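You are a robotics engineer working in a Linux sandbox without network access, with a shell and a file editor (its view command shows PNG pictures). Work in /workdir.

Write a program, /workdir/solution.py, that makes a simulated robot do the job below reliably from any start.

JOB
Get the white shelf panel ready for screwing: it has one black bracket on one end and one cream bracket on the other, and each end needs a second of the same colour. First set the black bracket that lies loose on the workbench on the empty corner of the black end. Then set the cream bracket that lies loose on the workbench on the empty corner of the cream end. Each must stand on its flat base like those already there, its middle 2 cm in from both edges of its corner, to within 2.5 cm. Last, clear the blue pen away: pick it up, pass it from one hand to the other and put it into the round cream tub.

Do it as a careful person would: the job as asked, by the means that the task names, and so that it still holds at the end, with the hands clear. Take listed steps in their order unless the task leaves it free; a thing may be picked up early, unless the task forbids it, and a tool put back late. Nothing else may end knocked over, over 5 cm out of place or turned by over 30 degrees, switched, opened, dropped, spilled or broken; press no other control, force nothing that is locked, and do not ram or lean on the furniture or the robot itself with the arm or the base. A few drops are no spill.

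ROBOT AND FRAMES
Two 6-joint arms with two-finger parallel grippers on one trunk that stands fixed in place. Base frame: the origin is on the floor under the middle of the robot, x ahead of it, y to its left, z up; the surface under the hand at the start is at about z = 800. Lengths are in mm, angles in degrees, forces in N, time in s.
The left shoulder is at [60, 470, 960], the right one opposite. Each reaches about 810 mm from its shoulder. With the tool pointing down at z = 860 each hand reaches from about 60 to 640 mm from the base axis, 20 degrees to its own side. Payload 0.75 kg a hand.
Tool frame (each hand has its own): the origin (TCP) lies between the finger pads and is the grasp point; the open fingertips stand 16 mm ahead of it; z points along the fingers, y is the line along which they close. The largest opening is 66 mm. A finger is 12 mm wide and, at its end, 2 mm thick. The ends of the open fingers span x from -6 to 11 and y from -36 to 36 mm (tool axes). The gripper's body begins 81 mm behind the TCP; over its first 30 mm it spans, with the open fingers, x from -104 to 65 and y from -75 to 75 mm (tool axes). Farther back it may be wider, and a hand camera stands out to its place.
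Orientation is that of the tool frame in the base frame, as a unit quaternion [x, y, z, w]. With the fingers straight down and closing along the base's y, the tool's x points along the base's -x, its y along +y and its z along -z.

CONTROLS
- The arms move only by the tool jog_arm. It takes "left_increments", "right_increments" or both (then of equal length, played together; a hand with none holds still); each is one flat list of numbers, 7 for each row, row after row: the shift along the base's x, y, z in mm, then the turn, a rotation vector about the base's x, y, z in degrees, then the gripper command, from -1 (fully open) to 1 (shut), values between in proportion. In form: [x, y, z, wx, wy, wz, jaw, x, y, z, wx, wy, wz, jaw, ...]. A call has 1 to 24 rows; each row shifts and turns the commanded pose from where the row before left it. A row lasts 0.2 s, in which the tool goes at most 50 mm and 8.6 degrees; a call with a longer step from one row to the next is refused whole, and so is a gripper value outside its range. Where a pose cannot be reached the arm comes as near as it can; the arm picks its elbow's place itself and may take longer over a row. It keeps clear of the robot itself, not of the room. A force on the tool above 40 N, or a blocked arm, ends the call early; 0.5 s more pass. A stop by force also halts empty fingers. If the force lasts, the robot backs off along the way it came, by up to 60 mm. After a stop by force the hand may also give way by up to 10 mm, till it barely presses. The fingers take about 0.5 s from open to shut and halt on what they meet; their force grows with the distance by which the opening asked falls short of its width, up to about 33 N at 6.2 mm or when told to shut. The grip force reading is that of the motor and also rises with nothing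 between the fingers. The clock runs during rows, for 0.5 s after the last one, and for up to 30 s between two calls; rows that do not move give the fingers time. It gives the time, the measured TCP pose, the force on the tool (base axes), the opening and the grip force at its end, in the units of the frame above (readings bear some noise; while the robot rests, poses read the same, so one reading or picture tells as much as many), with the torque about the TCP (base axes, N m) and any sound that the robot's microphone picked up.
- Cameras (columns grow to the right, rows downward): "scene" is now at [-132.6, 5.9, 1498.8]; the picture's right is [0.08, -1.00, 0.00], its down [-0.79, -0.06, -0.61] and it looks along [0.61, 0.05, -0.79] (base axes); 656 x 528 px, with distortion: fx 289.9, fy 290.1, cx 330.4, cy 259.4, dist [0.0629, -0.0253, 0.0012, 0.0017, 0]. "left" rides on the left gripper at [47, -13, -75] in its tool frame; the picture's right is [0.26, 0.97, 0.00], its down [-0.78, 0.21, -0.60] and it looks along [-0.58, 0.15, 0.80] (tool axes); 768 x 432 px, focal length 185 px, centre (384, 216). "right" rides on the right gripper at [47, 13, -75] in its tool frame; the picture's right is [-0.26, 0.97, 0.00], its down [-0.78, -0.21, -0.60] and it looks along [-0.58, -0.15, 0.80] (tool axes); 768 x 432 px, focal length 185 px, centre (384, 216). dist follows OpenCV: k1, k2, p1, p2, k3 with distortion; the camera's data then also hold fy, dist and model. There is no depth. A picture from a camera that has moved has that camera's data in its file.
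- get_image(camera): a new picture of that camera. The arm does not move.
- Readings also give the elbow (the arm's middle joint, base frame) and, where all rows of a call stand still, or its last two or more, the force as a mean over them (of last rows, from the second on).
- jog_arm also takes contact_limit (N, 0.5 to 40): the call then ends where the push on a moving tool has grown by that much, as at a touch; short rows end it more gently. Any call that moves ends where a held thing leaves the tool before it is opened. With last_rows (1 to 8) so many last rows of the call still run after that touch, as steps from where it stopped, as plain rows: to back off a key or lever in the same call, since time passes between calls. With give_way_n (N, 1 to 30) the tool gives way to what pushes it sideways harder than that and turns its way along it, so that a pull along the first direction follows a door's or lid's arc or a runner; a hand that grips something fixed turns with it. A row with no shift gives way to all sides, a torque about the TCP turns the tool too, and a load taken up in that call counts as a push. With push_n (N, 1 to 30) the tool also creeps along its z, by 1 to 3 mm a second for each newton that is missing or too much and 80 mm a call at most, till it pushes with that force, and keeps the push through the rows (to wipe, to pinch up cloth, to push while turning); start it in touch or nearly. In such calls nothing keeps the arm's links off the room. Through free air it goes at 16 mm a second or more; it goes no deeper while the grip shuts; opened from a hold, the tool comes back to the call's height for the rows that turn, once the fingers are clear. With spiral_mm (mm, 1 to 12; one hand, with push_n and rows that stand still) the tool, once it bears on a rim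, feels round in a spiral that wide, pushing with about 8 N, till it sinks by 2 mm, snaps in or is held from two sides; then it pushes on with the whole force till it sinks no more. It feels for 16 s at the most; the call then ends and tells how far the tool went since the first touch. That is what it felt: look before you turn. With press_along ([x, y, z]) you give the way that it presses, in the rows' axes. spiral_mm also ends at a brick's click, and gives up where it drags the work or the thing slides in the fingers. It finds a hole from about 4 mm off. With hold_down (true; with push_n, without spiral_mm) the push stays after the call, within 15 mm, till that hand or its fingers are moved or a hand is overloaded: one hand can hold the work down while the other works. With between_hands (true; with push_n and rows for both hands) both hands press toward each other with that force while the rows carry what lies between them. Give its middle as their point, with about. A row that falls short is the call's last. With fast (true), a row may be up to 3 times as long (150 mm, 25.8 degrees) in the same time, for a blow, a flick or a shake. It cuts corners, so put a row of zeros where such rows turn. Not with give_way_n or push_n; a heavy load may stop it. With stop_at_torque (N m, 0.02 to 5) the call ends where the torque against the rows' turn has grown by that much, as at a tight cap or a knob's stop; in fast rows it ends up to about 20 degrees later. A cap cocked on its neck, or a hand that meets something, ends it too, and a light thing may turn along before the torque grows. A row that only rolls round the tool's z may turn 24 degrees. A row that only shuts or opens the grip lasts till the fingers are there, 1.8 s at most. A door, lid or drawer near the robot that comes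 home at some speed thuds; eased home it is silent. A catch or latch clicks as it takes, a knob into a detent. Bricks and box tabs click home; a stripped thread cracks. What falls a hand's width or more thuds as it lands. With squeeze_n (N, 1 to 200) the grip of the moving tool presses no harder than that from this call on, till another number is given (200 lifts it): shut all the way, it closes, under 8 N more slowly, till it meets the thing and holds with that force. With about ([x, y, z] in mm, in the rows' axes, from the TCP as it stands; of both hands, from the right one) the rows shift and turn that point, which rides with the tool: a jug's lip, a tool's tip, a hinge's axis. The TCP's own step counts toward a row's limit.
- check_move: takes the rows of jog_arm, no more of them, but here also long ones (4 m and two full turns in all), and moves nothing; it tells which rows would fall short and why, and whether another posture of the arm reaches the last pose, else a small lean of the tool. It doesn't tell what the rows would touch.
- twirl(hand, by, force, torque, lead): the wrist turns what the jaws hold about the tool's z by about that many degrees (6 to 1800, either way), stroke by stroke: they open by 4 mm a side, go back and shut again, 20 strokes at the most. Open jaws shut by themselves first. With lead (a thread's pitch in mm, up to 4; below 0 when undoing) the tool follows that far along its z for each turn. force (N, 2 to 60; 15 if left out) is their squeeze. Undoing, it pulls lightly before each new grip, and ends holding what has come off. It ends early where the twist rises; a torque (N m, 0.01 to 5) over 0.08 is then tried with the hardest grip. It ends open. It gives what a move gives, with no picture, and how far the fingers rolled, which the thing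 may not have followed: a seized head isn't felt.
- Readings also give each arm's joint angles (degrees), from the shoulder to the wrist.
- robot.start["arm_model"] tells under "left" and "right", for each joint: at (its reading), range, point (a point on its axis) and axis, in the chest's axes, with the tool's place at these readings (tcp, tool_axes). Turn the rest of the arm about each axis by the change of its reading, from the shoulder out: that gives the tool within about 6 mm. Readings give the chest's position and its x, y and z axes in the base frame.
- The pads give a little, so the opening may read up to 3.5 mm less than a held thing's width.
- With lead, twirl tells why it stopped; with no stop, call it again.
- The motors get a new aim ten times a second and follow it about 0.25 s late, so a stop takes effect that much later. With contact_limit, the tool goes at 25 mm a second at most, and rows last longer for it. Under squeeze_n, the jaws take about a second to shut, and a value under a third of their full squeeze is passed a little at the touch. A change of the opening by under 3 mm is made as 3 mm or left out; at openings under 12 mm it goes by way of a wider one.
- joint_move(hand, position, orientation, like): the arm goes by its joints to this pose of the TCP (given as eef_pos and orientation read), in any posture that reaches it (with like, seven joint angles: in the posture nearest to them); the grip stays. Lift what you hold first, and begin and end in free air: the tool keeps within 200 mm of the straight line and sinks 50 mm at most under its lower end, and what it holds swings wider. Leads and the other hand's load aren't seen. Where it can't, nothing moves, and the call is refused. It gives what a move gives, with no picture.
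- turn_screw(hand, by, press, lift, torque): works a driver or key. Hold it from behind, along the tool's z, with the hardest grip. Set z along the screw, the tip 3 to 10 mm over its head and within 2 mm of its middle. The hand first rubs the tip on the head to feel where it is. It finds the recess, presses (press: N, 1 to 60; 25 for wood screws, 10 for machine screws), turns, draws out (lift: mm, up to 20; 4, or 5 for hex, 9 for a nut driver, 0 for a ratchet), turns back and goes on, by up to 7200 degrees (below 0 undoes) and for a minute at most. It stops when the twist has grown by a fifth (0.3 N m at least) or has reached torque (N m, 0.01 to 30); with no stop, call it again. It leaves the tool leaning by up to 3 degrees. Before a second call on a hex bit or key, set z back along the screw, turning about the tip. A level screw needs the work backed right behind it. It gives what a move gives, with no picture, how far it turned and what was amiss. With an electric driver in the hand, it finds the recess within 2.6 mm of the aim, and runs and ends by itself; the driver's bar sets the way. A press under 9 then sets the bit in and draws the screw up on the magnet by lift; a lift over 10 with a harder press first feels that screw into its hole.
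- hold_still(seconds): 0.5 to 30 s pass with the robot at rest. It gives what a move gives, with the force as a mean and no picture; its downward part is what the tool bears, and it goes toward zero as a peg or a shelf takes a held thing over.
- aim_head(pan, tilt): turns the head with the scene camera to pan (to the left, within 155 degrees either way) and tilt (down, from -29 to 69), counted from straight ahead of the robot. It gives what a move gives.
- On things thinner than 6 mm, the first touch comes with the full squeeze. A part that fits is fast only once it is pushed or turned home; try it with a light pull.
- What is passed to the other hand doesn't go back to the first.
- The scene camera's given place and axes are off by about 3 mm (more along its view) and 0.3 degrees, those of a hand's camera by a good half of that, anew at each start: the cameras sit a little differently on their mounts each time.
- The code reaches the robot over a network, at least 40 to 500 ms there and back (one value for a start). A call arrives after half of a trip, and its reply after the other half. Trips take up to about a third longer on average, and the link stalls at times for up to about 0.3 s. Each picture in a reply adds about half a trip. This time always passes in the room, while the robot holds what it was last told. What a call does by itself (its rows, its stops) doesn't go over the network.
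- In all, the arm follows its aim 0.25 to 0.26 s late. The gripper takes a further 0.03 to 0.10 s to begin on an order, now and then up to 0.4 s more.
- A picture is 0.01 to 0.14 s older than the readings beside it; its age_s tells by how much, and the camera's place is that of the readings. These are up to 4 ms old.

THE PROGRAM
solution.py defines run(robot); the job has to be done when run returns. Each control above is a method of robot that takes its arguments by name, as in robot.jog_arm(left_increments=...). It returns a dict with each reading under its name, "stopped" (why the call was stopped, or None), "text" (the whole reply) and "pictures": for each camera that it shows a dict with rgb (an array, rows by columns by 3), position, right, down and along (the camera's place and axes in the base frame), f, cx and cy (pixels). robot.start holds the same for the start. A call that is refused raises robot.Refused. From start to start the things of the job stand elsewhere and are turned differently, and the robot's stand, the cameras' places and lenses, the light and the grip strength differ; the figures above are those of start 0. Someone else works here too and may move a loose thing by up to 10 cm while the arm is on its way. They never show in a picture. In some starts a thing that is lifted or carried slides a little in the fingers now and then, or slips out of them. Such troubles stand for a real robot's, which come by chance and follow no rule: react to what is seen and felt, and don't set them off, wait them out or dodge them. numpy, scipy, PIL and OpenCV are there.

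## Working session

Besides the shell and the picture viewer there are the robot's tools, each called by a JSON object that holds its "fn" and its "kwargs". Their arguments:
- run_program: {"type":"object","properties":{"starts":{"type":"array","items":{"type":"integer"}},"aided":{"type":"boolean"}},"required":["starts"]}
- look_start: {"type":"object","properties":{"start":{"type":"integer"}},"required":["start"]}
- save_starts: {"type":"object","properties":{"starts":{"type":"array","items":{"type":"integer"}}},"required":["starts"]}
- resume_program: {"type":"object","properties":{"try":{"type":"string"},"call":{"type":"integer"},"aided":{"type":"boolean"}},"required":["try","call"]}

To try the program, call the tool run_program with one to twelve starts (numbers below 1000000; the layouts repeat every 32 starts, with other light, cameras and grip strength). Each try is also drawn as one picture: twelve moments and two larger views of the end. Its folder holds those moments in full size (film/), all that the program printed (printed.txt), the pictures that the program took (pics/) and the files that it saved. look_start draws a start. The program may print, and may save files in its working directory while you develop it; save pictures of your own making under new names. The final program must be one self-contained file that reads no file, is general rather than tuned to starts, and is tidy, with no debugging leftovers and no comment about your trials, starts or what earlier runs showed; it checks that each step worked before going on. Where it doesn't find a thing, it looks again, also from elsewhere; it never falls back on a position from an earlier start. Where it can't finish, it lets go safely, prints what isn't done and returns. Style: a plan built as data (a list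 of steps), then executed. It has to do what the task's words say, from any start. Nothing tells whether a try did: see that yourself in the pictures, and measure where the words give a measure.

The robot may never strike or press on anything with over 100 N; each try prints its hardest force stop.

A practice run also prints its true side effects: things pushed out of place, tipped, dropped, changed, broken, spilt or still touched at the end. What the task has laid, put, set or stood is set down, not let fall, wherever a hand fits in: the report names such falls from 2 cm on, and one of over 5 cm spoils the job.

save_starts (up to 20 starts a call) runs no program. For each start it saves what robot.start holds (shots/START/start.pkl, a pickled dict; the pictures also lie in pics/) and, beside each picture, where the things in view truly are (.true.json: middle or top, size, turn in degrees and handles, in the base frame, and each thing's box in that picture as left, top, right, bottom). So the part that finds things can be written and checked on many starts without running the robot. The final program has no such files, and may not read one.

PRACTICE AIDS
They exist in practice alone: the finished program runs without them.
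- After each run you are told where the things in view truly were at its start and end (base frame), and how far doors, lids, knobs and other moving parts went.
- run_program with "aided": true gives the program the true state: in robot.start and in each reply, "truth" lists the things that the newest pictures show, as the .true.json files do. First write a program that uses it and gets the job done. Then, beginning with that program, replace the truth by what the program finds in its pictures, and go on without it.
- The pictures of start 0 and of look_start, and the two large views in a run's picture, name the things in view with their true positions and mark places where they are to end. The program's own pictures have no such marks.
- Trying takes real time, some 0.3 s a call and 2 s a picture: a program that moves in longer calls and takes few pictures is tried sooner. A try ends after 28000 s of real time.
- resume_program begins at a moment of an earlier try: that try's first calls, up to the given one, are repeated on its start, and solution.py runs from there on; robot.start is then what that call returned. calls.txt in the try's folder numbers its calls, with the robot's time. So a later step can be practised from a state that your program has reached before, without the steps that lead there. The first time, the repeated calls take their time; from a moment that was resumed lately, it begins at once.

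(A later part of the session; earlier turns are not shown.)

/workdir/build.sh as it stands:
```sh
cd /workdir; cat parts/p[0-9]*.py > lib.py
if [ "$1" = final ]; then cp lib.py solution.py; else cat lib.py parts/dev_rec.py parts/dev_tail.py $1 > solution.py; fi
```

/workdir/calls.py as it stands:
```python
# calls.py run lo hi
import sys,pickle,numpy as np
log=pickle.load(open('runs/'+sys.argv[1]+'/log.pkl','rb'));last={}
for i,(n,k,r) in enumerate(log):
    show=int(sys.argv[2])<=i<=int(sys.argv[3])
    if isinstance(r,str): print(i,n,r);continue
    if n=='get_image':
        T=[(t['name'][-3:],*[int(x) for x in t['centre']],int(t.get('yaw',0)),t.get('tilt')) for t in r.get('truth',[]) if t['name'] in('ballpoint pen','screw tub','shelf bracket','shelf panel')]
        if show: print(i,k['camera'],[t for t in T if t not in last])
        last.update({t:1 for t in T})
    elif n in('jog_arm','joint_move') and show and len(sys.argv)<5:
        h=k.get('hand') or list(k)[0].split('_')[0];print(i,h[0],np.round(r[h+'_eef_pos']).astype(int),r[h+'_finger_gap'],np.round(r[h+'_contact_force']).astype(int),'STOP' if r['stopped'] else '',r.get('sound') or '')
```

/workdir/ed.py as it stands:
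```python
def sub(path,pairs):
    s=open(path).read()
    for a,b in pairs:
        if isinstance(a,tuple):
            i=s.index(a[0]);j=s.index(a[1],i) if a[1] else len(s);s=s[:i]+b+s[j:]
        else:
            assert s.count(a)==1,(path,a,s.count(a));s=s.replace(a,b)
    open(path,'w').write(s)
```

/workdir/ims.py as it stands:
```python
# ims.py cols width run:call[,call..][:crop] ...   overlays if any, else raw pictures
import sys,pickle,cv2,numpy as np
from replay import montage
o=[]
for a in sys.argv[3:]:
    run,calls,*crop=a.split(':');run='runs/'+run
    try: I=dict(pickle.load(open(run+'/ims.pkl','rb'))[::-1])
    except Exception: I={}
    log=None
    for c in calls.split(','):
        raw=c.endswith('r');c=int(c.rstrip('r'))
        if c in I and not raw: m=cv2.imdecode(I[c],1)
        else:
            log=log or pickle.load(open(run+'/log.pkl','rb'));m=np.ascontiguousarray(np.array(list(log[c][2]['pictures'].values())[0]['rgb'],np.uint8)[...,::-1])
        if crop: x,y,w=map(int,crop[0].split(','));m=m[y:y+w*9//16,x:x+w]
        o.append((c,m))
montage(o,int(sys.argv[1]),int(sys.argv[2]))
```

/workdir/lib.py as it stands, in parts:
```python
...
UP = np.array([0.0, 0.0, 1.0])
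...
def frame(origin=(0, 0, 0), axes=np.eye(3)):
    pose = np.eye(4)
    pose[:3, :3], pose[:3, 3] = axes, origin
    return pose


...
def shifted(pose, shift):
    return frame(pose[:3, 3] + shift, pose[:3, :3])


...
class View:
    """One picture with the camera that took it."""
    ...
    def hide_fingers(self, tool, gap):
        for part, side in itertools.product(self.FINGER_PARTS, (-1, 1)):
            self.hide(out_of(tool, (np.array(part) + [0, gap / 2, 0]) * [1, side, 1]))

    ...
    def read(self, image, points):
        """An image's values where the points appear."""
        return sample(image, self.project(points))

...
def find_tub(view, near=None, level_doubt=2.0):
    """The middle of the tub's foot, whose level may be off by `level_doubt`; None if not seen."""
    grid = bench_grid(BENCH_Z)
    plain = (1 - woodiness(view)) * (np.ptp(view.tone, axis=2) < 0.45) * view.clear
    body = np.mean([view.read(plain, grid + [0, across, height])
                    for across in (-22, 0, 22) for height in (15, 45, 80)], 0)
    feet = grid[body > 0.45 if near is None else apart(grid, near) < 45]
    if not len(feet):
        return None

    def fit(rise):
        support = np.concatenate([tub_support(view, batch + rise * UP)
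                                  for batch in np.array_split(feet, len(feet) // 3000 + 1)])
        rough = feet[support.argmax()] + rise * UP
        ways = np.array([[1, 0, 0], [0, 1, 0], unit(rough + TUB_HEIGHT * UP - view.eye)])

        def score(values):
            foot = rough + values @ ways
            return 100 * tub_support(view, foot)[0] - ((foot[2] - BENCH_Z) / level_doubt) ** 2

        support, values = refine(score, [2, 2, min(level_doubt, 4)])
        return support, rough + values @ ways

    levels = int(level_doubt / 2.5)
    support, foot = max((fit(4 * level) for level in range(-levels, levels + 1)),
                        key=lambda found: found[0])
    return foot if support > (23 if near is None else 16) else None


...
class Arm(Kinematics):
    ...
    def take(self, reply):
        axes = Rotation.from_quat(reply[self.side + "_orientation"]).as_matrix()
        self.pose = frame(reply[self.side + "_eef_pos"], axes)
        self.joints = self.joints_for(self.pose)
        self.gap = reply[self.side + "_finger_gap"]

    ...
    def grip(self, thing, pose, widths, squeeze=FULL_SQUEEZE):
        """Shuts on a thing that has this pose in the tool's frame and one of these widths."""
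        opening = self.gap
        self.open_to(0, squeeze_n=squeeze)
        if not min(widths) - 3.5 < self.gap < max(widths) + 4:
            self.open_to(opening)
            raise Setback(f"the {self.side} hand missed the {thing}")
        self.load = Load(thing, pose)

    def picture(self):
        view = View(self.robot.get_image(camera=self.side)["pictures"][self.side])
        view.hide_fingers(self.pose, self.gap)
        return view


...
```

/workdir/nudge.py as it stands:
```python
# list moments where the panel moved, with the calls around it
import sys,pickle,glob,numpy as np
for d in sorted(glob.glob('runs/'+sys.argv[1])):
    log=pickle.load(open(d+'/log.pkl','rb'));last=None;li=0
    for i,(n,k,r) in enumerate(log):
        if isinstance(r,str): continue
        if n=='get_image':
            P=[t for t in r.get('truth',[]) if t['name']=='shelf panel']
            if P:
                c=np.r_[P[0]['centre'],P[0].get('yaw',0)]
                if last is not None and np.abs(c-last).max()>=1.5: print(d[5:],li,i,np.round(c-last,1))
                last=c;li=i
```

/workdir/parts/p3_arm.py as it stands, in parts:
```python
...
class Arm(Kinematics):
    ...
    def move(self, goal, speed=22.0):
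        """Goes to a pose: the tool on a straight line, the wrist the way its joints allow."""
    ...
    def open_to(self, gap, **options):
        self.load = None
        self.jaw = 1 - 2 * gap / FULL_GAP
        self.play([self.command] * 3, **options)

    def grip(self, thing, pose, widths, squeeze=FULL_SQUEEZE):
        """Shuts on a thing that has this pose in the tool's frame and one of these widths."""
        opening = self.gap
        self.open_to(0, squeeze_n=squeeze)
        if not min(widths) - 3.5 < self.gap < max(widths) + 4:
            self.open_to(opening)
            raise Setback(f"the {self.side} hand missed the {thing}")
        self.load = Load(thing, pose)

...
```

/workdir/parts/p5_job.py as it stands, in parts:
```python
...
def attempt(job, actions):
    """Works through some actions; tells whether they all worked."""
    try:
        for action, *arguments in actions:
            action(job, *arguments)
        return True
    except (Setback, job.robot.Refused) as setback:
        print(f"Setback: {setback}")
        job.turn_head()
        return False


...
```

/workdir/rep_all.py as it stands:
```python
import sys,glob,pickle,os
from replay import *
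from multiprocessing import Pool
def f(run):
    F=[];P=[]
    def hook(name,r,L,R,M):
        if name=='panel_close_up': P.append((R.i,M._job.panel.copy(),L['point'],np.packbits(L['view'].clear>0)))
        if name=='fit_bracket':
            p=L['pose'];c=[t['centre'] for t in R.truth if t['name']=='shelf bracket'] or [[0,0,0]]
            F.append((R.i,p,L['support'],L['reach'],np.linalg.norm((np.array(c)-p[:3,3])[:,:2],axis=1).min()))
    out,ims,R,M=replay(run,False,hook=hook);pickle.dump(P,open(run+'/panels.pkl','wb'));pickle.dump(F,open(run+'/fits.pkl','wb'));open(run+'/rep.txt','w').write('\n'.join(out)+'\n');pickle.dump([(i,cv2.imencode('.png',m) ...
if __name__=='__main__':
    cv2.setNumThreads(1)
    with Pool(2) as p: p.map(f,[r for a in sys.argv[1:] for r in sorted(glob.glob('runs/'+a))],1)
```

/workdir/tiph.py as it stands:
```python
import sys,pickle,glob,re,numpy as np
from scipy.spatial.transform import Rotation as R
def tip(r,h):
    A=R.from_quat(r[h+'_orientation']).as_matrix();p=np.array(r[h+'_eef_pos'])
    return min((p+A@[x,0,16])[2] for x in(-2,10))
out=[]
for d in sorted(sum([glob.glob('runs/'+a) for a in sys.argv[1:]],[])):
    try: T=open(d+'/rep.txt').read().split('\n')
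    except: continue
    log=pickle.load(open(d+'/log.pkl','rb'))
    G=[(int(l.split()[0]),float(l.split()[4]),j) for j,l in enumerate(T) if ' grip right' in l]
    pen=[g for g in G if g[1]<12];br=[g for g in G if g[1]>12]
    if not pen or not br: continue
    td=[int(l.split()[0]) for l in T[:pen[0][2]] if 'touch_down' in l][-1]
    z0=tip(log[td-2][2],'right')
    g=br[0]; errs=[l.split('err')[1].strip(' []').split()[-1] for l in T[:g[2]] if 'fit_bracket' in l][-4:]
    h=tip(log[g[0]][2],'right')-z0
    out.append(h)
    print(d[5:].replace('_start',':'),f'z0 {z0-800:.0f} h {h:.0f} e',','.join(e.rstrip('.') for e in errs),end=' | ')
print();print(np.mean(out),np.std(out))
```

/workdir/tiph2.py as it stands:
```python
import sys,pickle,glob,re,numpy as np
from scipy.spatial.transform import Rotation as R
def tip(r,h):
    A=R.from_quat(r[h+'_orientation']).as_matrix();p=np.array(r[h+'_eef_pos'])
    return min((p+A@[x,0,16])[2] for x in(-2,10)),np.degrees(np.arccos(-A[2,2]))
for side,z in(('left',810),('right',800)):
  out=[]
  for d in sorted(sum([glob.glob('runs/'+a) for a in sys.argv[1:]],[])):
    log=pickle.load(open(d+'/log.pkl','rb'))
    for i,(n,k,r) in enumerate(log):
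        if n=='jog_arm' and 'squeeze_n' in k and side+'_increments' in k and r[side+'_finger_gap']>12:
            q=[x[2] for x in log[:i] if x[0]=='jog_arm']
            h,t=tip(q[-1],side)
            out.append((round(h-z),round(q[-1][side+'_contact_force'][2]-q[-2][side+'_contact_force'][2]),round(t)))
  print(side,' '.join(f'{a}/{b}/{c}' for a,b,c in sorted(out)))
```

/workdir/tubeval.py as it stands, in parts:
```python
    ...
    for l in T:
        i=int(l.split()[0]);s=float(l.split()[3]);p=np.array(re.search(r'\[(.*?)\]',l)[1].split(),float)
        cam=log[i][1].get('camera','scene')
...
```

```bash
cd /workdir; OMP_NUM_THREADS=1 timeout 570 python rep_all.py '024_*' >/dev/null 2>&1; for d in runs/024_*; do echo "$(basename $d) $(grep find_tub $d/rep.txt | sed -E 's/^([0-9]+).*sup (-?[0-9]+).*/\1:\2/' | tr '\n' ' ')"; grep -B1 '>>>' $d/rep.txt | cut -c1-150; done; python tiph.py '024_*'; python tiph2.py '024_*'; python nudge.py '024_*'; grep -c "seconds.*30" runs/024_*/calls.txt
```

```text
024_start100 112:41 161:29 163:37 177:15 177:21 182:39 
17 fit_bracket sup -34 cream up=1 yaw -64 d [ 10.8   1.7 -14.1] err [-55.  58. -14.]
17 >>> Setback: the black bracket is not where it was
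024_start103 94:38 144:29 146:31 158:27 163:32 
024_start108 92:39 142:29 144:41 156:12 156:17 161:31 
024_start115 94:40 110:40 160:32 162:39 175:21 180:41 
103 fit_pen unseen
103 >>> Setback: the pen is not in sight
024_start129 94:44 144:38 146:39 161:20 166:46 
024_start130 113:34 163:29 165:19 174:31 179:29 
18 fit_bracket sup -41 cream up=1 yaw -87 d [13.8 -8.4 -3.7] err [-27. -45.  -3.]
18 >>> Setback: the black bracket is not where it was
024_start72 95:47 143:35 145:37 156:36 161:40 
024_start96 127:41 177:33 179:34 191:39 196:37 
66 grip left gap 18.9 held [ 3.6  0.  13.1] q [ 29.  30.  94.   0.  56. 118.] tilt 0
67 >>> Setback: the left arm stopped in row 5 (left hand): the held thing left the tool; the commanded pose is now the measured one
024:100 z0 1 h 1 e -1,-4,-7,-7 | 024:103 z0 2 h 4 e 4,1,1,1 | 024:108 z0 0 h 6 e 2,2,1,1 | 024:115 z0 0 h 6 e -0,-4,-1,-2 | 024:129 z0 1 h 5 e 2,-1,1,-0 | 024:130 z0 1 h 5 e 0,1,1,1 | 024:72 z0 1 h 5 e -2,-4,-2,-2 | 024:96 z0 2 h -4 e -3,-1,-8,-6 | 
3.4127049156743965 3.183622288759987
left -6/-13/20 -5/-2/0 -5/3/20 -4/-2/10 -3/-1/0 -3/1/0 -2/-1/0
right -1/1/20 2/-4/10 6/2/20 6/2/20 7/-1/0 7/0/0 7/1/0 8/-2/0 8/-1/0 8/0/0
runs/024_start100/calls.txt:0
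runs/024_start103/calls.txt:0
runs/024_start108/calls.txt:0
runs/024_start115/calls.txt:0
runs/024_start129/calls.txt:0
runs/024_start130/calls.txt:0
runs/024_start72/calls.txt:0
runs/024_start96/calls.txt:0
```

```bash
cd /workdir && python calls.py 024_start96 60 76; grep -E "^(16[0-9]|17[0-9]) " runs/024_start130/rep.txt | cut -c1-170; python calls.py 024_start115 94 112 t; python ims.py 2 640 024_start96:65 024_start130:165r
```

```text
60 l [447 249 914] 41.9 [ 3 -2 -8]  
61 l [447 250 914] 41.9 [ 3 -3 -5]  
62 l [447 251 862] 41.9 [ 2 -1  5]  
63 left []
64 l [452 249 823] 41.9 [ 1 -2  4]  
65 left []
66 l [452 250 821] 18.9 [ 6 -3  6]  
67 l [453 250 853] 0.0 [-3  1 -2] STOP 
71 l [453 250 853] 32.0 [1 0 1]  
72 l [457 247 911] 32.0 [ 0  1 -8]  
73 l [ 460  246 1058] 32.0 [-18  10  -9]  
74 l [ 293  469 1117] 32.0 [10 -2  7]  
75 scene [('ket', 454, 238, 809, -93, 0)]
76 scene []
163 find_tub sup 29 [614.5  42.2 802. ] err [ 5. -3.  2.]
163 fit_pen x [ 0.6  0.7 -0.4 -0.   3.3 -1.2] res 0.8 ends [[0, 1]] err [ 3. -4.  2.]
163 cheapest the tub 12.6
165 fit_pen x [-0.1 -0.1  0.1  0.  -0.2  0.3] res 0.2 ends [[0, 1]] err [-1. -4. -1.]
165 find_tub sup 19 [613.1  42.4 793.5] err [ 3. -3. -7.]
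173 touch_down [9.8 5.2 3.1 1.4 0.6 0.4] xy [-1.8  0.5]
174 find_tub sup 31 [616.   48.1 800.1] err [6. 3. 0.]
179 find_tub sup 29 [612.2  43.9 806.6] err [ 2. -1.  7.]
179 shows_pen_in_tub 81
94 scene []
97 right []
101 right []
103 right [('pen', 355, -350, 804, 97, 90)]
110 scene []
```

View /workdir/tmp/a.png

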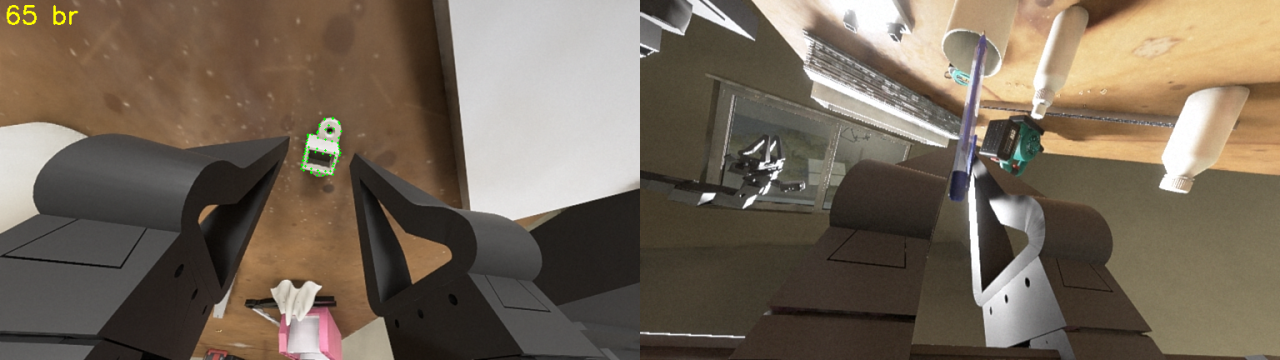

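```bash
cd /workdir && cat > tubfalse.py <<'EOF'
import sys,pickle,glob,re,time,numpy as np,types
from scipy.spatial.transform import Rotation as R
M=types.ModuleType('m');exec(open('lib.py').read().replace('return foot if support > (23 if near is None else 16) else None','return foot,support'),M.__dict__)
np.set_printoptions(precision=1,suppress=True,linewidth=220)
tr=[];fa=[]
for d in sorted(sum([glob.glob('runs/'+a) for a in sys.argv[1:]],[])):
    T=[l for l in open(d+'/rep.txt') if 'find_tub sup' in l]
    log=pickle.load(open(d+'/log.pkl','rb'));near=None
    for l in T:
        i=int(l.split()[0]);p=np.array(re.search(r'\[(.*?)\]',l)[1].split(),float)
        cam=log[i][1].get('camera','scene')
        if near is None: near=p
        if cam=='scene': continue
        r=log[i][2];v=M.View(r['pictures'][cam]);q=[x[2] for x in log[:i] if x[0]=='jog_arm'][-1]
        v.hide_fingers(M.frame(q[cam+'_eef_pos'],R.from_quat(q[cam+'_orientation']).as_matrix()),q[cam+'_finger_gap'])
        tr.append(M.find_tub(v,near,10.)[1])
        for s in([0,90,0],[0,-90,0],[-80,30,0]): fa.append(M.find_tub(v,near+s,10.)[1])
print(len(tr),np.sort(tr)[:12],np.percentile(fa,[50,75,90,95,99,100]))
EOF
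OMP_NUM_THREADS=1 python tubfalse.py '02[34]_*'
```

```text
52 [18.6 22.9 23.7 24.1 26.1 26.5 27.1 27.8 28.  28.1 28.2 28.3] [-0.   3.2  7.9 13.8 29.2 42.6]
```

```bash
cd /workdir && python - <<'EOF'
from ed import sub
sub('parts/p2d_pen.py',[('23 if near is None else 16','23 if near is None else 13')])
sub('parts/p3_arm.py',[('''        self.open_to(0, squeeze_n=squeeze)
''','''        self.open_to(0, squeeze_n=squeeze)
        if self.gap > max(widths) + 4:
            # Fingertips that drag on the bench halt early.
            self.move(shifted(self.pose, 3 * UP))
''')])
EOF
grep -n "HALF =" parts/p2c_bracket.py; grep -h " grip " runs/02[0-4]_*/rep.txt | awk '{print $5}' | sort -n | uniq -c | tr '\n' ' '
```

```text
10:    HALF = np.array([7.5, 9.5, 9.4])
      1 5.5       1 5.9       1 6.6       1 6.9       1 7.0       1 7.2       2 7.3       3 7.4       4 7.5      11 7.6      10 7.7       6 7.8       1 8.4       1 8.8       1 9.2       2 9.4       1 9.5       4 9.6       3 9.7       5 9.8       2 9.9       1 10.0       3 10.1       3 10.2       4 10.3       2 10.4       1 10.5       4 10.6       1 11.5       1 15.2       1 18.5      10 18.6      13 18.7      21 18.8      26 18.9       3 19.0       3 19.1       1 19.2       1 20.4       1 40.7       1 43.2 
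```

```bash
cd /workdir && python - <<'EOF'
from ed import sub
sub('parts/p3_arm.py',[('''        opening = self.gap
''','''        opening, narrowest, widest = self.gap, min(widths) - 3.5, max(widths) + 4
'''),('if self.gap > max(widths) + 4:','if self.gap > widest:'),('if not min(widths) - 3.5 < self.gap < max(widths) + 4:','if not narrowest < self.gap < widest:')])
EOF
sh build.sh && python lint.py; cat parts/dev_rec.py parts/dev_tail.py; grep -n "#" lib.py | grep -v "# ----"
```

```text
unused def run
[] 1574

import pickle, traceback
class Rec:
    """dev only: records every call"""
    def __init__(s,robot): s._r=robot; s.start=robot.start; s.Refused=robot.Refused; s.log=[('start',{},robot.start)]
    def note(s,kind,**kw): s.log.append(('note',kind,kw))
    def __getattr__(s,n):
        f=getattr(s._r,n)
        def g(**kw):
            try: r=f(**kw)
            except s.Refused as e: s.log.append((n,kw,str(e))); raise
            s.log.append((n,kw,r)); return r
        return g
    def save(s): pickle.dump(s.log,open('log.pkl','wb'))

_run=run
def run(robot):
    robot=Rec(robot)
    try: _run(robot)
    except Exception: traceback.print_exc()
    robot.save()
19:PEN_LENGTH, PEN_RADIUS = 127.0, 4.3  # the length is that of the blue part, without the nib
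23:GENTLE_SQUEEZE, FULL_SQUEEZE = 10.0, 200.0  # in N; a hard grip bites into a bracket's thin wall
605:# The pen's frame has the origin in its middle and x along it.
817:    # How far a joint's command lies beyond the joint while its angle falls, and while it rises.
958:            # Fingertips that drag on the bench halt early.
974:PEN_GRIP = 41.0  # how far from the pen's middle either hand holds it
975:PEN_SLANT = 38.0  # between the pen and the fingers of the hand that takes it over
976:PEN_SEAT = np.array([3.0, 0.0, 4.0])  # where it then crosses those fingers
1096:    # Nearing a held-out pen: where to look from, how much higher if need be, and the doubt left.
1205:        # On the white face few edges may show, and the panel gives the level better than they do.
1294:        # With the fingers straight down, the readings tell the level better than the camera does.
1321:        # From a little aside, the fingers do not hide the corner.
1344:        # A hand that still presses down would drag the panel along as it opens.
1481:        # From just short of the tub its whole rim shows, and little way is left to go wrong.
```

{"fn": "run_program", "kwargs": {"starts": [131,133,137,141,142,145,146,147]}}

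```text
start 131: the program ran to its end; ended at 257 s after 176 calls; force stops 0; side effects: none; picture: runs/025_start131/film.png
truly, at the start (base frame, mm): shelf bracket middle [411.0, -385.0, 809.0], turned -168.0 degrees; shelf panel face top [382.0, -143.0, 810.0], turned -45.0 degrees; shelf bracket middle [453.0, -10.0, 809.0], turned -90.0 degrees; ballpoint pen middle [324.0, -277.0, 804.0], turned 95.0 degrees; screw tub middle [614.0, -59.0, 843.0], turned 178.0 degrees; screw box middle [364.0, 430.0, 828.0], turned -66.0 degrees; notched plastic strip middle [414.0, 536.0, 801.0], turned -64.0 degrees; plastic sliver middle [479.0, 401.0, 803.0], turned -61.0 degrees; shelf panel middle [382.0, -143.0, 805.0], turned -45.0 degrees; pincers handle middle [448.0, 306.0, 804.0], turned to -0.0 degrees (shut 0.0, open 30.0); steel pincers middle [443.0, 292.0, 805.0], turned -155.0 degrees; crumpled paper wipe middle [435.0, 258.0, 812.0], its own corners [[419.0, 305.0, 808.0], [402.0, 200.0, 805.0], [475.0, 211.0, 813.0], [450.0, 318.0, 815.0]], 67% lying open; shelf bracket middle [242.0, -59.0, 819.0], turned -90.0 degrees; shelf bracket middle [529.0, -229.0, 819.0], turned -135.0 degrees; marking gauge strip middle [556.0, 296.0, 804.0], turned -102.0 degrees
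truly, at the end (base frame, mm): shelf bracket middle [463.0, -286.0, 819.0], turned 102.0 degrees; shelf panel face top [383.0, -143.0, 810.0], turned -45.0 degrees; shelf bracket middle [316.0, -9.0, 819.0], turned -77.0 degrees; ballpoint pen middle [594.0, -50.0, 869.0], turned -66.0 degrees; screw tub middle [614.0, -59.0, 843.0], turned 178.0 degrees; screw box middle [364.0, 430.0, 828.0], turned -66.0 degrees; notched plastic strip middle [414.0, 536.0, 801.0], turned -64.0 degrees; plastic sliver middle [479.0, 401.0, 803.0], turned -61.0 degrees; pincers handle middle [448.0, 306.0, 804.0], turned to -0.0 degrees (shut 0.0, open 30.0); steel pincers middle [443.0, 292.0, 805.0], turned -155.0 degrees; crumpled paper wipe middle [435.0, 258.0, 812.0], its own corners [[419.0, 305.0, 808.0], [402.0, 200.0, 805.0], [475.0, 211.0, 813.0], [450.0, 318.0, 815.0]], 67% lying open; long drawer board middle [626.0, -603.0, 885.0], turned -6.0 degrees; long drawer board middle [626.0, -601.0, 875.0], turned -6.0 degrees; marking gauge strip middle [556.0, 296.0, 804.0], turned -102.0 degrees; long drawer board middle [628.0, -603.0, 865.0], turned -6.0 degrees; long drawer board middle [627.0, -599.0, 855.0], turned -6.0 degrees
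truly, parts that move: pincers handle turns from 0 (shut) to 30 (open) degrees: -0 at the start, -0 to -0 on the way, -0 at the end; tape hook slides from 0 (shut) to 400 (open) mm: -0 at the start, -0 to -0 on the way, -0 at the end; spray button slides from 0 (shut) to 4 (open) mm: -0 at the start, -0 to -0 on the way, -0 at the end

start 133: the program ran to its end; ended at 304 s after 173 calls; force stops 0; side effects: none; picture: runs/025_start133/film.png
truly, at the start (base frame, mm): shelf bracket middle [307.0, -323.0, 809.0], turned -46.0 degrees; shelf panel face top [382.0, -93.0, 810.0], turned -45.0 degrees; shelf bracket middle [453.0, 40.0, 809.0], turned -90.0 degrees; ballpoint pen middle [324.0, -227.0, 804.0], turned 95.0 degrees; screw tub middle [633.0, 118.0, 843.0], turned 92.0 degrees; shelf bracket middle [242.0, -9.0, 819.0], turned -90.0 degrees; shelf panel middle [382.0, -93.0, 805.0], turned -45.0 degrees; shelf bracket middle [529.0, -179.0, 819.0], turned -135.0 degrees; crumpled paper wipe middle [435.0, 308.0, 812.0], its own corners [[419.0, 355.0, 808.0], [402.0, 250.0, 805.0], [475.0, 261.0, 813.0], [450.0, 368.0, 815.0]], 67% lying open; steel pincers middle [443.0, 342.0, 805.0], turned -155.0 degrees; pincers handle middle [448.0, 356.0, 804.0], turned to -0.0 degrees (shut 0.0, open 30.0)
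truly, at the end (base frame, mm): shelf bracket middle [455.0, -238.0, 819.0], turned -77.0 degrees; shelf panel face top [382.0, -93.0, 810.0], turned -45.0 degrees; shelf bracket middle [311.0, 54.0, 819.0], turned -91.0 degrees; ballpoint pen middle [616.0, 118.0, 863.0], turned 35.0 degrees; screw tub middle [634.0, 118.0, 843.0], turned 92.0 degrees; screw box middle [364.0, 480.0, 828.0], turned -66.0 degrees; notched plastic strip middle [414.0, 586.0, 801.0], turned -64.0 degrees; plastic sliver middle [479.0, 451.0, 803.0], turned -61.0 degrees; pincers handle middle [448.0, 356.0, 804.0], turned to -0.0 degrees (shut 0.0, open 30.0); crumpled paper wipe middle [435.0, 308.0, 812.0], its own corners [[419.0, 355.0, 808.0], [402.0, 250.0, 805.0], [475.0, 261.0, 813.0], [450.0, 368.0, 815.0]], 67% lying open; steel pincers middle [443.0, 342.0, 805.0], turned -155.0 degrees; long drawer board middle [626.0, -553.0, 885.0], turned -6.0 degrees; long drawer board middle [626.0, -551.0, 875.0], turned -6.0 degrees; marking gauge strip middle [556.0, 346.0, 804.0], turned -102.0 degrees; long drawer board middle [628.0, -553.0, 865.0], turned -6.0 degrees; long drawer board middle [627.0, -549.0, 855.0], turned -6.0 degrees
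truly, parts that move: pincers handle turns from 0 (shut) to 30 (open) degrees: -0 at the start, -0 to -0 on the way, -0 at the end; spray button slides from 0 (shut) to 4 (open) mm: -0 at the start, -0 to -0 on the way, -0 at the end; tape hook slides from 0 (shut) to 400 (open) mm: -0 at the start, -0 to -0 on the way, -0 at the end; tape lock slides from 0 (shut) to 7 (open) mm: 0 at the start, 0 to 0 on the way, 0 at the end

start 137: the program ran to its end; ended at 242 s after 167 calls; force stops 0; side effects: none; picture: runs/025_start137/film.png
truly, at the start (base frame, mm): shelf bracket middle [387.0, -375.0, 809.0], turned -27.0 degrees; shelf panel face top [382.0, -93.0, 810.0], turned -45.0 degrees; shelf bracket middle [453.0, 40.0, 809.0], turned -90.0 degrees; ballpoint pen middle [324.0, -227.0, 804.0], turned 95.0 degrees; screw tub middle [618.0, 7.0, 843.0], turned -2.0 degrees; shelf bracket middle [242.0, -9.0, 819.0], turned -90.0 degrees; shelf panel middle [382.0, -93.0, 805.0], turned -45.0 degrees; shelf bracket middle [529.0, -179.0, 819.0], turned -135.0 degrees; crumpled paper wipe middle [435.0, 307.0, 812.0], its own corners [[419.0, 355.0, 808.0], [402.0, 250.0, 805.0], [475.0, 261.0, 813.0], [450.0, 368.0, 815.0]], 67% lying open; steel pincers middle [443.0, 342.0, 805.0], turned -155.0 degrees; pincers handle middle [448.0, 356.0, 804.0], turned to -0.0 degrees (shut 0.0, open 30.0); spray button middle [705.0, 40.0, 915.0], slid to -0.0 (shut 0.0, open 4.0)
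truly, at the end (base frame, mm): shelf bracket middle [458.0, -238.0, 819.0], turned -73.0 degrees; shelf panel face top [382.0, -93.0, 810.0], turned -45.0 degrees; shelf bracket middle [311.0, 50.0, 819.0], turned -92.0 degrees; ballpoint pen middle [602.0, 17.0, 864.0], turned -9.0 degrees; screw tub middle [618.0, 7.0, 843.0], turned -2.0 degrees; screw box middle [365.0, 479.0, 828.0], turned -66.0 degrees; notched plastic strip middle [414.0, 586.0, 801.0], turned -64.0 degrees; plastic sliver middle [479.0, 451.0, 803.0], turned -61.0 degrees; pincers handle middle [448.0, 356.0, 804.0], turned to -0.0 degrees (shut 0.0, open 30.0); crumpled paper wipe middle [435.0, 307.0, 812.0], its own corners [[419.0, 355.0, 808.0], [402.0, 250.0, 805.0], [475.0, 261.0, 813.0], [450.0, 368.0, 815.0]], 67% lying open; steel pincers middle [443.0, 342.0, 805.0], turned -155.0 degrees; long drawer board middle [626.0, -554.0, 885.0], turned -6.0 degrees; long drawer board middle [626.0, -552.0, 875.0], turned -6.0 degrees; marking gauge strip middle [556.0, 346.0, 804.0], turned -102.0 degrees; long drawer board middle [628.0, -553.0, 865.0], turned -6.0 degrees; long drawer board middle [627.0, -549.0, 855.0], turned -6.0 degrees
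truly, parts that move: pincers handle turns from 0 (shut) to 30 (open) degrees: -0 at the start, -0 to -0 on the way, -0 at the end; spray button slides from 0 (shut) to 4 (open) mm: -0 at the start, -0 to -0 on the way, -0 at the end; tape hook slides from 0 (shut) to 400 (open) mm: -0 at the start, -0 to -0 on the way, -0 at the end; tape lock slides from 0 (shut) to 7 (open) mm: 0 at the start, 0 to 0 on the way, 0 at the end; battery release button slides from 0 (shut) to 4 (open) mm: -0 at the start, -0 to -0 on the way, -0 at the end

start 141: the program ran to its end; ended at 279 s after 177 calls; force stops 0; side effects: none; picture: runs/025_start141/film.png
truly, at the start (base frame, mm): shelf bracket middle [365.0, -383.0, 809.0], turned 143.0 degrees; shelf panel face top [382.0, -93.0, 810.0], turned -45.0 degrees; shelf bracket middle [453.0, 40.0, 809.0], turned -90.0 degrees; ballpoint pen middle [324.0, -227.0, 804.0], turned 95.0 degrees; screw tub middle [622.0, 34.0, 843.0], turned 169.0 degrees; shelf bracket middle [242.0, -9.0, 819.0], turned -90.0 degrees; shelf panel middle [382.0, -93.0, 805.0], turned -45.0 degrees; shelf bracket middle [529.0, -179.0, 819.0], turned -135.0 degrees; crumpled paper wipe middle [435.0, 307.0, 812.0], its own corners [[419.0, 355.0, 808.0], [402.0, 250.0, 805.0], [475.0, 261.0, 813.0], [450.0, 368.0, 815.0]], 67% lying open; steel pincers middle [443.0, 342.0, 805.0], turned -155.0 degrees; pincers handle middle [448.0, 356.0, 804.0], turned to 0.0 degrees (shut 0.0, open 30.0)
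truly, at the end (base frame, mm): shelf bracket middle [456.0, -234.0, 819.0], turned 97.0 degrees; shelf panel face top [382.0, -93.0, 810.0], turned -45.0 degrees; shelf bracket middle [307.0, 55.0, 819.0], turned -89.0 degrees; ballpoint pen middle [606.0, 42.0, 863.0], turned 10.0 degrees; screw tub middle [622.0, 34.0, 843.0], turned 169.0 degrees; screw box middle [365.0, 479.0, 828.0], turned -66.0 degrees; notched plastic strip middle [414.0, 586.0, 801.0], turned -64.0 degrees; plastic sliver middle [479.0, 451.0, 803.0], turned -61.0 degrees; pincers handle middle [448.0, 356.0, 804.0], turned to 0.0 degrees (shut 0.0, open 30.0); crumpled paper wipe middle [435.0, 307.0, 812.0], its own corners [[419.0, 355.0, 808.0], [402.0, 250.0, 805.0], [475.0, 261.0, 813.0], [450.0, 368.0, 815.0]], 67% lying open; steel pincers middle [443.0, 342.0, 805.0], turned -155.0 degrees; long drawer board middle [626.0, -554.0, 885.0], turned -6.0 degrees; long drawer board middle [626.0, -552.0, 875.0], turned -6.0 degrees; marking gauge strip middle [556.0, 346.0, 804.0], turned -102.0 degrees; long drawer board middle [628.0, -553.0, 865.0], turned -6.0 degrees; long drawer board middle [627.0, -549.0, 855.0], turned -6.0 degrees
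truly, parts that move: pincers handle turns from 0 (shut) to 30 (open) degrees: 0 at the start, 0 to 0 on the way, 0 at the end; spray button slides from 0 (shut) to 4 (open) mm: -0 at the start, -0 to -0 on the way, -0 at the end; tape hook slides from 0 (shut) to 400 (open) mm: -0 at the start, -0 to -0 on the way, -0 at the end; tape lock slides from 0 (shut) to 7 (open) mm: 0 at the start, 0 to 0 on the way, 0 at the end

start 142: the program ran to its end; ended at 276 s after 172 calls; force stops 0; side effects: none; picture: runs/025_start142/film.png
truly, at the start (base frame, mm): shelf bracket middle [390.0, -316.0, 809.0], turned 171.0 degrees; shelf panel face top [382.0, -43.0, 810.0], turned -45.0 degrees; shelf bracket middle [453.0, 90.0, 809.0], turned -90.0 degrees; ballpoint pen middle [324.0, -177.0, 804.0], turned 95.0 degrees; screw tub middle [613.0, 155.0, 843.0], turned -177.0 degrees; shelf bracket middle [242.0, 41.0, 819.0], turned -90.0 degrees; shelf panel middle [382.0, -43.0, 805.0], turned -45.0 degrees; shelf bracket middle [529.0, -129.0, 819.0], turned -135.0 degrees; crumpled paper wipe middle [435.0, 357.0, 812.0], its own corners [[419.0, 405.0, 808.0], [402.0, 300.0, 805.0], [475.0, 311.0, 813.0], [450.0, 418.0, 815.0]], 67% lying open; tape measure middle [671.0, -94.0, 818.0], turned 50.0 degrees; wrist loop middle [669.0, -166.0, 803.0]
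truly, at the end (base frame, mm): shelf bracket middle [458.0, -188.0, 819.0], turned 97.0 degrees; shelf panel face top [383.0, -43.0, 810.0], turned -45.0 degrees; shelf bracket middle [305.0, 100.0, 819.0], turned -106.0 degrees; ballpoint pen middle [595.0, 157.0, 865.0], turned 47.0 degrees; screw tub middle [616.0, 155.0, 843.0], turned -177.0 degrees; screw box middle [365.0, 529.0, 828.0], turned -66.0 degrees; crumpled paper wipe middle [435.0, 357.0, 812.0], its own corners [[419.0, 405.0, 808.0], [402.0, 300.0, 805.0], [475.0, 311.0, 813.0], [450.0, 418.0, 815.0]], 67% lying open; pincers handle middle [448.0, 406.0, 804.0], turned to 0.0 degrees (shut 0.0, open 30.0); steel pincers middle [443.0, 392.0, 805.0], turned -155.0 degrees; plastic sliver middle [479.0, 501.0, 803.0], turned -61.0 degrees; notched plastic strip middle [414.0, 636.0, 801.0], turned -64.0 degrees; long drawer board middle [626.0, -504.0, 885.0], turned -6.0 degrees; long drawer board middle [626.0, -502.0, 875.0], turned -6.0 degrees; marking gauge strip middle [556.0, 396.0, 804.0], turned -102.0 degrees; long drawer board middle [628.0, -503.0, 865.0], turned -6.0 degrees; long drawer board middle [627.0, -499.0, 855.0], turned -6.0 degrees
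truly, parts that move: pincers handle turns from 0 (shut) to 30 (open) degrees: 0 at the start, 0 to 0 on the way, 0 at the end; spray button slides from 0 (shut) to 4 (open) mm: -0 at the start, -0 to -0 on the way, -0 at the end; tape hook slides from 0 (shut) to 400 (open) mm: -0 at the start, -0 to -0 on the way, -0 at the end; tape lock slides from 0 (shut) to 7 (open) mm: 0 at the start, 0 to 0 on the way, 0 at the end

start 145: the program ran to its end; ended at 308 s after 170 calls; force stops 0; side effects: none; picture: runs/025_start145/film.png
truly, at the start (base frame, mm): shelf bracket middle [376.0, -315.0, 809.0], turned 61.0 degrees; shelf panel face top [382.0, -93.0, 810.0], turned -45.0 degrees; shelf bracket middle [453.0, 40.0, 809.0], turned -90.0 degrees; ballpoint pen middle [324.0, -227.0, 804.0], turned 95.0 degrees; screw tub middle [624.0, -8.0, 843.0], turned -91.0 degrees; shelf bracket middle [242.0, -9.0, 819.0], turned -90.0 degrees; shelf panel middle [382.0, -93.0, 805.0], turned -45.0 degrees; shelf bracket middle [529.0, -179.0, 819.0], turned -135.0 degrees; crumpled paper wipe middle [435.0, 307.0, 812.0], its own corners [[419.0, 355.0, 808.0], [402.0, 250.0, 805.0], [475.0, 261.0, 813.0], [450.0, 368.0, 815.0]], 67% lying open; long drawer board middle [626.0, -554.0, 885.0], turned -6.0 degrees; long drawer board middle [626.0, -552.0, 875.0], turned -6.0 degrees; long drawer board middle [628.0, -553.0, 865.0], turned -6.0 degrees; long drawer board middle [627.0, -549.0, 855.0], turned -6.0 degrees; long drawer board middle [630.0, -551.0, 845.0], turned -6.0 degrees; wrist loop middle [669.0, -216.0, 803.0]; long drawer board middle [630.0, -546.0, 835.0], turned -6.0 degrees
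truly, at the end (base frame, mm): shelf bracket middle [455.0, -239.0, 819.0], turned 77.0 degrees; shelf panel face top [382.0, -93.0, 810.0], turned -45.0 degrees; shelf bracket middle [305.0, 50.0, 819.0], turned -91.0 degrees; ballpoint pen middle [617.0, 5.0, 861.0], turned -52.0 degrees; screw tub middle [624.0, -8.0, 843.0], turned -91.0 degrees; screw box middle [365.0, 479.0, 828.0], turned -66.0 degrees; notched plastic strip middle [414.0, 586.0, 801.0], turned -64.0 degrees; plastic sliver middle [479.0, 451.0, 803.0], turned -61.0 degrees; pincers handle middle [448.0, 356.0, 804.0], turned to 0.0 degrees (shut 0.0, open 30.0); crumpled paper wipe middle [435.0, 307.0, 812.0], its own corners [[419.0, 355.0, 808.0], [402.0, 250.0, 805.0], [475.0, 261.0, 813.0], [450.0, 368.0, 815.0]], 67% lying open; steel pincers middle [443.0, 342.0, 805.0], turned -155.0 degrees; long drawer board middle [626.0, -554.0, 885.0], turned -6.0 degrees; long drawer board middle [626.0, -552.0, 875.0], turned -6.0 degrees; marking gauge strip middle [556.0, 346.0, 804.0], turned -102.0 degrees; long drawer board middle [628.0, -553.0, 865.0], turned -6.0 degrees; long drawer board middle [627.0, -549.0, 855.0], turned -6.0 degrees
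truly, parts that move: pincers handle turns from 0 (shut) to 30 (open) degrees: 0 at the start, 0 to 0 on the way, 0 at the end; spray button slides from 0 (shut) to 4 (open) mm: -0 at the start, -0 to -0 on the way, -0 at the end; tape hook slides from 0 (shut) to 400 (open) mm: -0 at the start, -0 to -0 on the way, -0 at the end; tape lock slides from 0 (shut) to 7 (open) mm: 0 at the start, 0 to 0 on the way, 0 at the end

start 146: the program ran to its end; ended at 377 s after 248 calls; force stops 0; side effects: none; picture: runs/025_start146/film.png
truly, at the start (base frame, mm): shelf bracket middle [428.0, -360.0, 809.0], turned -161.0 degrees; shelf panel face top [432.0, -93.0, 810.0], turned -45.0 degrees; shelf bracket middle [503.0, 40.0, 809.0], turned -90.0 degrees; ballpoint pen middle [374.0, -227.0, 804.0], turned 95.0 degrees; screw tub middle [706.0, 129.0, 843.0], turned 169.0 degrees; shelf bracket middle [292.0, -9.0, 819.0], turned -90.0 degrees; shelf panel middle [432.0, -93.0, 805.0], turned -45.0 degrees; crumpled paper wipe middle [485.0, 308.0, 812.0], its own corners [[469.0, 355.0, 808.0], [452.0, 250.0, 805.0], [525.0, 261.0, 813.0], [500.0, 368.0, 815.0]], 67% lying open; shelf bracket middle [579.0, -179.0, 819.0], turned -135.0 degrees; pincers handle middle [498.0, 356.0, 804.0], turned to -0.0 degrees (shut 0.0, open 30.0); steel pincers middle [493.0, 342.0, 805.0], turned -155.0 degrees
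truly, at the end (base frame, mm): shelf bracket middle [511.0, -241.0, 819.0], turned 86.0 degrees; shelf panel face top [432.0, -93.0, 810.0], turned -45.0 degrees; shelf bracket middle [356.0, 50.0, 819.0], turned -93.0 degrees; ballpoint pen middle [689.0, 140.0, 867.0], turned -44.0 degrees; screw tub middle [706.0, 129.0, 843.0], turned 169.0 degrees; screw box middle [414.0, 480.0, 828.0], turned -66.0 degrees; notched plastic strip middle [464.0, 586.0, 801.0], turned -64.0 degrees; pincers handle middle [498.0, 356.0, 804.0], turned to -0.0 degrees (shut 0.0, open 30.0); plastic sliver middle [529.0, 451.0, 803.0], turned -61.0 degrees; crumpled paper wipe middle [485.0, 308.0, 812.0], its own corners [[469.0, 355.0, 808.0], [452.0, 250.0, 805.0], [525.0, 261.0, 813.0], [500.0, 368.0, 815.0]], 67% lying open; steel pincers middle [493.0, 342.0, 805.0], turned -155.0 degrees
truly, parts that move: pincers handle turns from 0 (shut) to 30 (open) degrees: -0 at the start, -0 to -0 on the way, -0 at the end; spray button slides from 0 (shut) to 4 (open) mm: -0 at the start, -0 to -0 on the way, -0 at the end; tape hook slides from 0 (shut) to 400 (open) mm: -0 at the start, -0 to -0 on the way, -0 at the end; tape lock slides from 0 (shut) to 7 (open) mm: 0 at the start, 0 to 0 on the way, 0 at the end
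Setback: the black bracket is not where it was
Setback: the right arm stopped in row 6 (right hand): the held thing left the tool; the commanded pose is now the measured one
Setback: the right arm stopped in row 6 (right hand): the held thing left the tool; the commanded pose is now the measured one

start 147: the program ran to its end; ended at 247 s after 171 calls; force stops 0; side effects: none; picture: runs/025_start147/film.png
truly, at the start (base frame, mm): shelf bracket middle [373.0, -374.0, 809.0], turned -4.0 degrees; shelf panel face top [382.0, -143.0, 810.0], turned -45.0 degrees; shelf bracket middle [453.0, -10.0, 809.0], turned -90.0 degrees; ballpoint pen middle [324.0, -277.0, 804.0], turned 95.0 degrees; screw tub middle [606.0, -19.0, 843.0], turned -1.0 degrees; screw box middle [364.0, 430.0, 828.0], turned -66.0 degrees; notched plastic strip middle [414.0, 536.0, 801.0], turned -64.0 degrees; plastic sliver middle [479.0, 401.0, 803.0], turned -61.0 degrees; shelf panel middle [382.0, -143.0, 805.0], turned -45.0 degrees; pincers handle middle [448.0, 306.0, 804.0], turned to 0.0 degrees (shut 0.0, open 30.0); steel pincers middle [443.0, 292.0, 805.0], turned -155.0 degrees; crumpled paper wipe middle [435.0, 258.0, 812.0], its own corners [[419.0, 305.0, 808.0], [402.0, 200.0, 805.0], [475.0, 211.0, 813.0], [450.0, 318.0, 815.0]], 67% lying open; shelf bracket middle [529.0, -229.0, 819.0], turned -135.0 degrees; shelf bracket middle [242.0, -59.0, 819.0], turned -90.0 degrees; marking gauge strip middle [556.0, 296.0, 804.0], turned -102.0 degrees
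truly, at the end (base frame, mm): shelf bracket middle [452.0, -288.0, 819.0], turned -81.0 degrees; shelf panel face top [383.0, -143.0, 810.0], turned -45.0 degrees; shelf bracket middle [310.0, -1.0, 819.0], turned -89.0 degrees; ballpoint pen middle [587.0, -8.0, 870.0], turned -25.0 degrees; screw tub middle [606.0, -19.0, 843.0], turned -2.0 degrees; screw box middle [364.0, 430.0, 828.0], turned -66.0 degrees; notched plastic strip middle [414.0, 536.0, 801.0], turned -64.0 degrees; plastic sliver middle [479.0, 401.0, 803.0], turned -61.0 degrees; pincers handle middle [448.0, 306.0, 804.0], turned to 0.0 degrees (shut 0.0, open 30.0); steel pincers middle [443.0, 292.0, 805.0], turned -155.0 degrees; crumpled paper wipe middle [435.0, 258.0, 812.0], its own corners [[419.0, 305.0, 808.0], [402.0, 200.0, 805.0], [475.0, 211.0, 813.0], [450.0, 318.0, 815.0]], 67% lying open; long drawer board middle [626.0, -603.0, 885.0], turned -6.0 degrees; long drawer board middle [626.0, -601.0, 875.0], turned -6.0 degrees; long drawer board middle [628.0, -603.0, 865.0], turned -6.0 degrees; marking gauge strip middle [556.0, 296.0, 804.0], turned -102.0 degrees; long drawer board middle [627.0, -599.0, 855.0], turned -6.0 degrees
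truly, parts that move: pincers handle turns from 0 (shut) to 30 (open) degrees: 0 at the start, 0 to 0 on the way, 0 at the end; tape hook slides from 0 (shut) to 400 (open) mm: -0 at the start, -0 to -0 on the way, -0 at the end; spray button slides from 0 (shut) to 4 (open) mm: -0 at the start, -0 to -0 on the way, -0 at the end; tape lock slides from 0 (shut) to 7 (open) mm: 0 at the start, 0 to 0 on the way, 0 at the end
```

```bash
cd /workdir; OMP_NUM_THREADS=1 timeout 570 python rep_all.py '025_start146' '025_start131' >/dev/null 2>&1; grep -B2 '>>>' runs/025_start146/rep.txt | cut -c1-130; grep -A9 "cheapest the cream" runs/025_start131/rep.txt | cut -c1-150;  grep -A9 "cheapest the cream" runs/022_start99/rep.txt | cut -c1-150
```

```text
13 cheapest the black bracket -0.4
17 fit_bracket sup -38 cream up=1 yaw -89 d [ 4.4 19.6 -5. ] err 
17 >>> Setback: the black bracket is not where it was
--
130 fit_pen x [ 0.1 -1.  -0.   0.   0.  -0.1] res 0.3 ends [[1, 1]] err 
131 grip right gap 7.7 held [-38.    0.   11.7] q [  36.   27.  100.   -0.   52. -149.] tilt 0
132 >>> Setback: the right arm stopped in row 6 (right hand): the held thing left the tool; the commanded pose is now the measured
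--
162 fit_pen x [ 0.3 -1.5 -0.   0.   0.   0.4] res 0.4 ends [[1, 1]] err 
163 grip right gap 7.7 held [-38.   -0.   11.7] q [  36.   27.  100.    0.   52. -148.] tilt 0
165 >>> Setback: the right arm stopped in row 6 (right hand): the held thing left the tool; the commanded pose is now the measured
60 cheapest the cream bracket 2.8
64 fit_bracket sup 118 cream up=1 yaw 91 d [-4.6  5.7 -7.8] err 
66 fit_bracket sup 112 cream up=1 yaw 89 d [-1.   3.4  1.8] err 
68 grip right gap 18.9 held [ 2.7 -0.  13.6] q [ 45.  50.  60.  16.  56. -52.] tilt 20
71 panel_close_up n 18 rot [ -3.4  -1.4 -43.9]
86 touch_down [11.5  9.8  8.   6.   4.1  2.  -0.3 -2.4 -4.3 -5.9 -7.4 -7.4 -7.6] xy [ 2.8 -0.1]
89 panel_close_up n 16 rot [ -3.8  -1.9 -43.8]
89 fit_bracket sup 35 cream up=1 yaw 102 d [ 1.1  1.4 -4.3] err 
93 panel_close_up n 24 rot [ -3.8  -1.6 -43.9]
93 fit_bracket sup 60 cream up=1 yaw 98 d [ 6.1 -4.1 -5.6] err 
77 cheapest the cream bracket 3.4
81 fit_bracket sup 115 cream up=1 yaw 91 d [-4.4  6.3 -6.5] err [ -0.  -5. -13.]
83 fit_bracket sup 103 cream up=1 yaw 91 d [-0.8  4.   0.6] err [ -1.  -1. -12.]
85 grip right gap 18.8 held [ 3.5  0.  13.8] q [ 45.  52.  58.  17.  58. -55.] tilt 20
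88 panel_close_up n 15 rot [ -3.   -2.1 -43.6]
105 touch_down [ 12.3  10.6   9.7   6.6   4.8   3.1   1.   -0.9  -3.1  -4.9  -6.2  -7.8 -10.3 -10.5 -10.5] xy [1.1 0.7]
108 panel_close_up n 16 rot [ -3.9  -2.3 -43.6]
108 fit_bracket sup 29 cream up=1 yaw 103 d [ 2.5 -1.1 -2.5] err [ -0.  -5. -10.]
112 panel_close_up n 25 rot [ -4.3  -2.1 -43.9]
112 fit_bracket sup 54 cream up=1 yaw 100 d [ 5.2 -5.3 -2. ] err [  3.  -9. -13.]
```

```bash
cd /workdir && python calls.py 025_start146 129 133; python calls.py 025_start146 161 166; python - <<'EOF'
import pickle,glob,numpy as np
# all slips so far: what, height, gap before
for d in sorted(glob.glob('runs/01[1-7]_*')+glob.glob('runs/02*')):
    try: P=open(d+'/printed.txt').read()
    except: continue
    if 'left the tool' not in P and 'slipped' not in P: continue
    log=pickle.load(open(d+'/log.pkl','rb'));o=[]
    for i,(n,k,r) in enumerate(log):
        if n=='jog_arm' and not isinstance(r,str) and r['stopped'] and 'left the tool' in r['stopped']:
            h=list(k)[0].split('_')[0];q=[x[2] for x in log[:i] if x[0]=='jog_arm'][-1]
            o.append(f"{i}{h[0]} gap{q[h+'_finger_gap']} z{q[h+'_eef_pos'][2]:.0f}>{r[h+'_eef_pos'][2]:.0f}")
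    print(d[5:],o)
EOF
```

```text
129 r [ 410 -220  817] 33.1 [2 0 3]  
130 right []
131 r [ 410 -220  817] 7.7 [6 4 2]  
132 r [ 409 -220  846] 0.0 [0 0 0] STOP 
161 r [ 411 -219  817] 31.9 [2 2 4]  
162 right []
163 r [ 410 -219  817] 7.7 [5 4 2]  
164 r [ 410 -219  855] 7.7 [ 2  2 -9]  
165 r [ 410 -219  939] 0.0 [6 3 3] STOP 
014_start18 ['113r gap7.8 z817>858']
014_start43 ['130r gap7.7 z816>856']
016_start77 ['114r gap7.6 z856>928']
020_start78 ['132r gap5.9 z822>831']
020_start80 ['127r gap8.8 z858>859']
024_start96 ['67l gap18.9 z821>853']
025_start146 ['132r gap7.7 z817>846', '165r gap7.7 z855>939']
```

```bash
cd /workdir && python - <<'EOF'
from ed import sub
sub('parts/p1_base.py',[("# in N; a hard grip bites into a bracket's thin wall","# in N; the thin-walled brackets are held gently")])
sub('parts/p5_job.py',[("except (Setback, job.robot.Refused) as setback:","except (Setback, job.robot.Refused, ValueError, cv2.error) as setback:")])
EOF
sh build.sh final && python lint.py; python -c "import ast;ast.parse(open('solution.py').read())"; grep -n "open(\|pickle\|truth\|traceback" solution.py; cp solution.py final_v1.py
cat > judge.py <<'EOF'
import sys,numpy as np
# judge.py name bx by px py cx cy ...
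a=sys.argv[1:]
for k in range(0,len(a),7):
    b,p,c=np.array(a[k+1:k+7],float).reshape(3,2);u=np.array([1,-1])/2**.5;v=np.array([1,1])/2**.5
    o=[]
    for q,s,m in((b,1,[83,-143]),(c,-1,[-82,143])):
        d=q-p;e=(175-s*d@u,68.5+s*d@v);o.append(f"in {e[0]:.0f},{e[1]:.0f} off {np.hypot(e[0]-20,e[1]-20):.0f} (mark {np.linalg.norm(d-m):.0f})")
    print(a[k],'black',o[0],'| cream',o[1])
EOF
```

```text
unused def run
[] 1574
```

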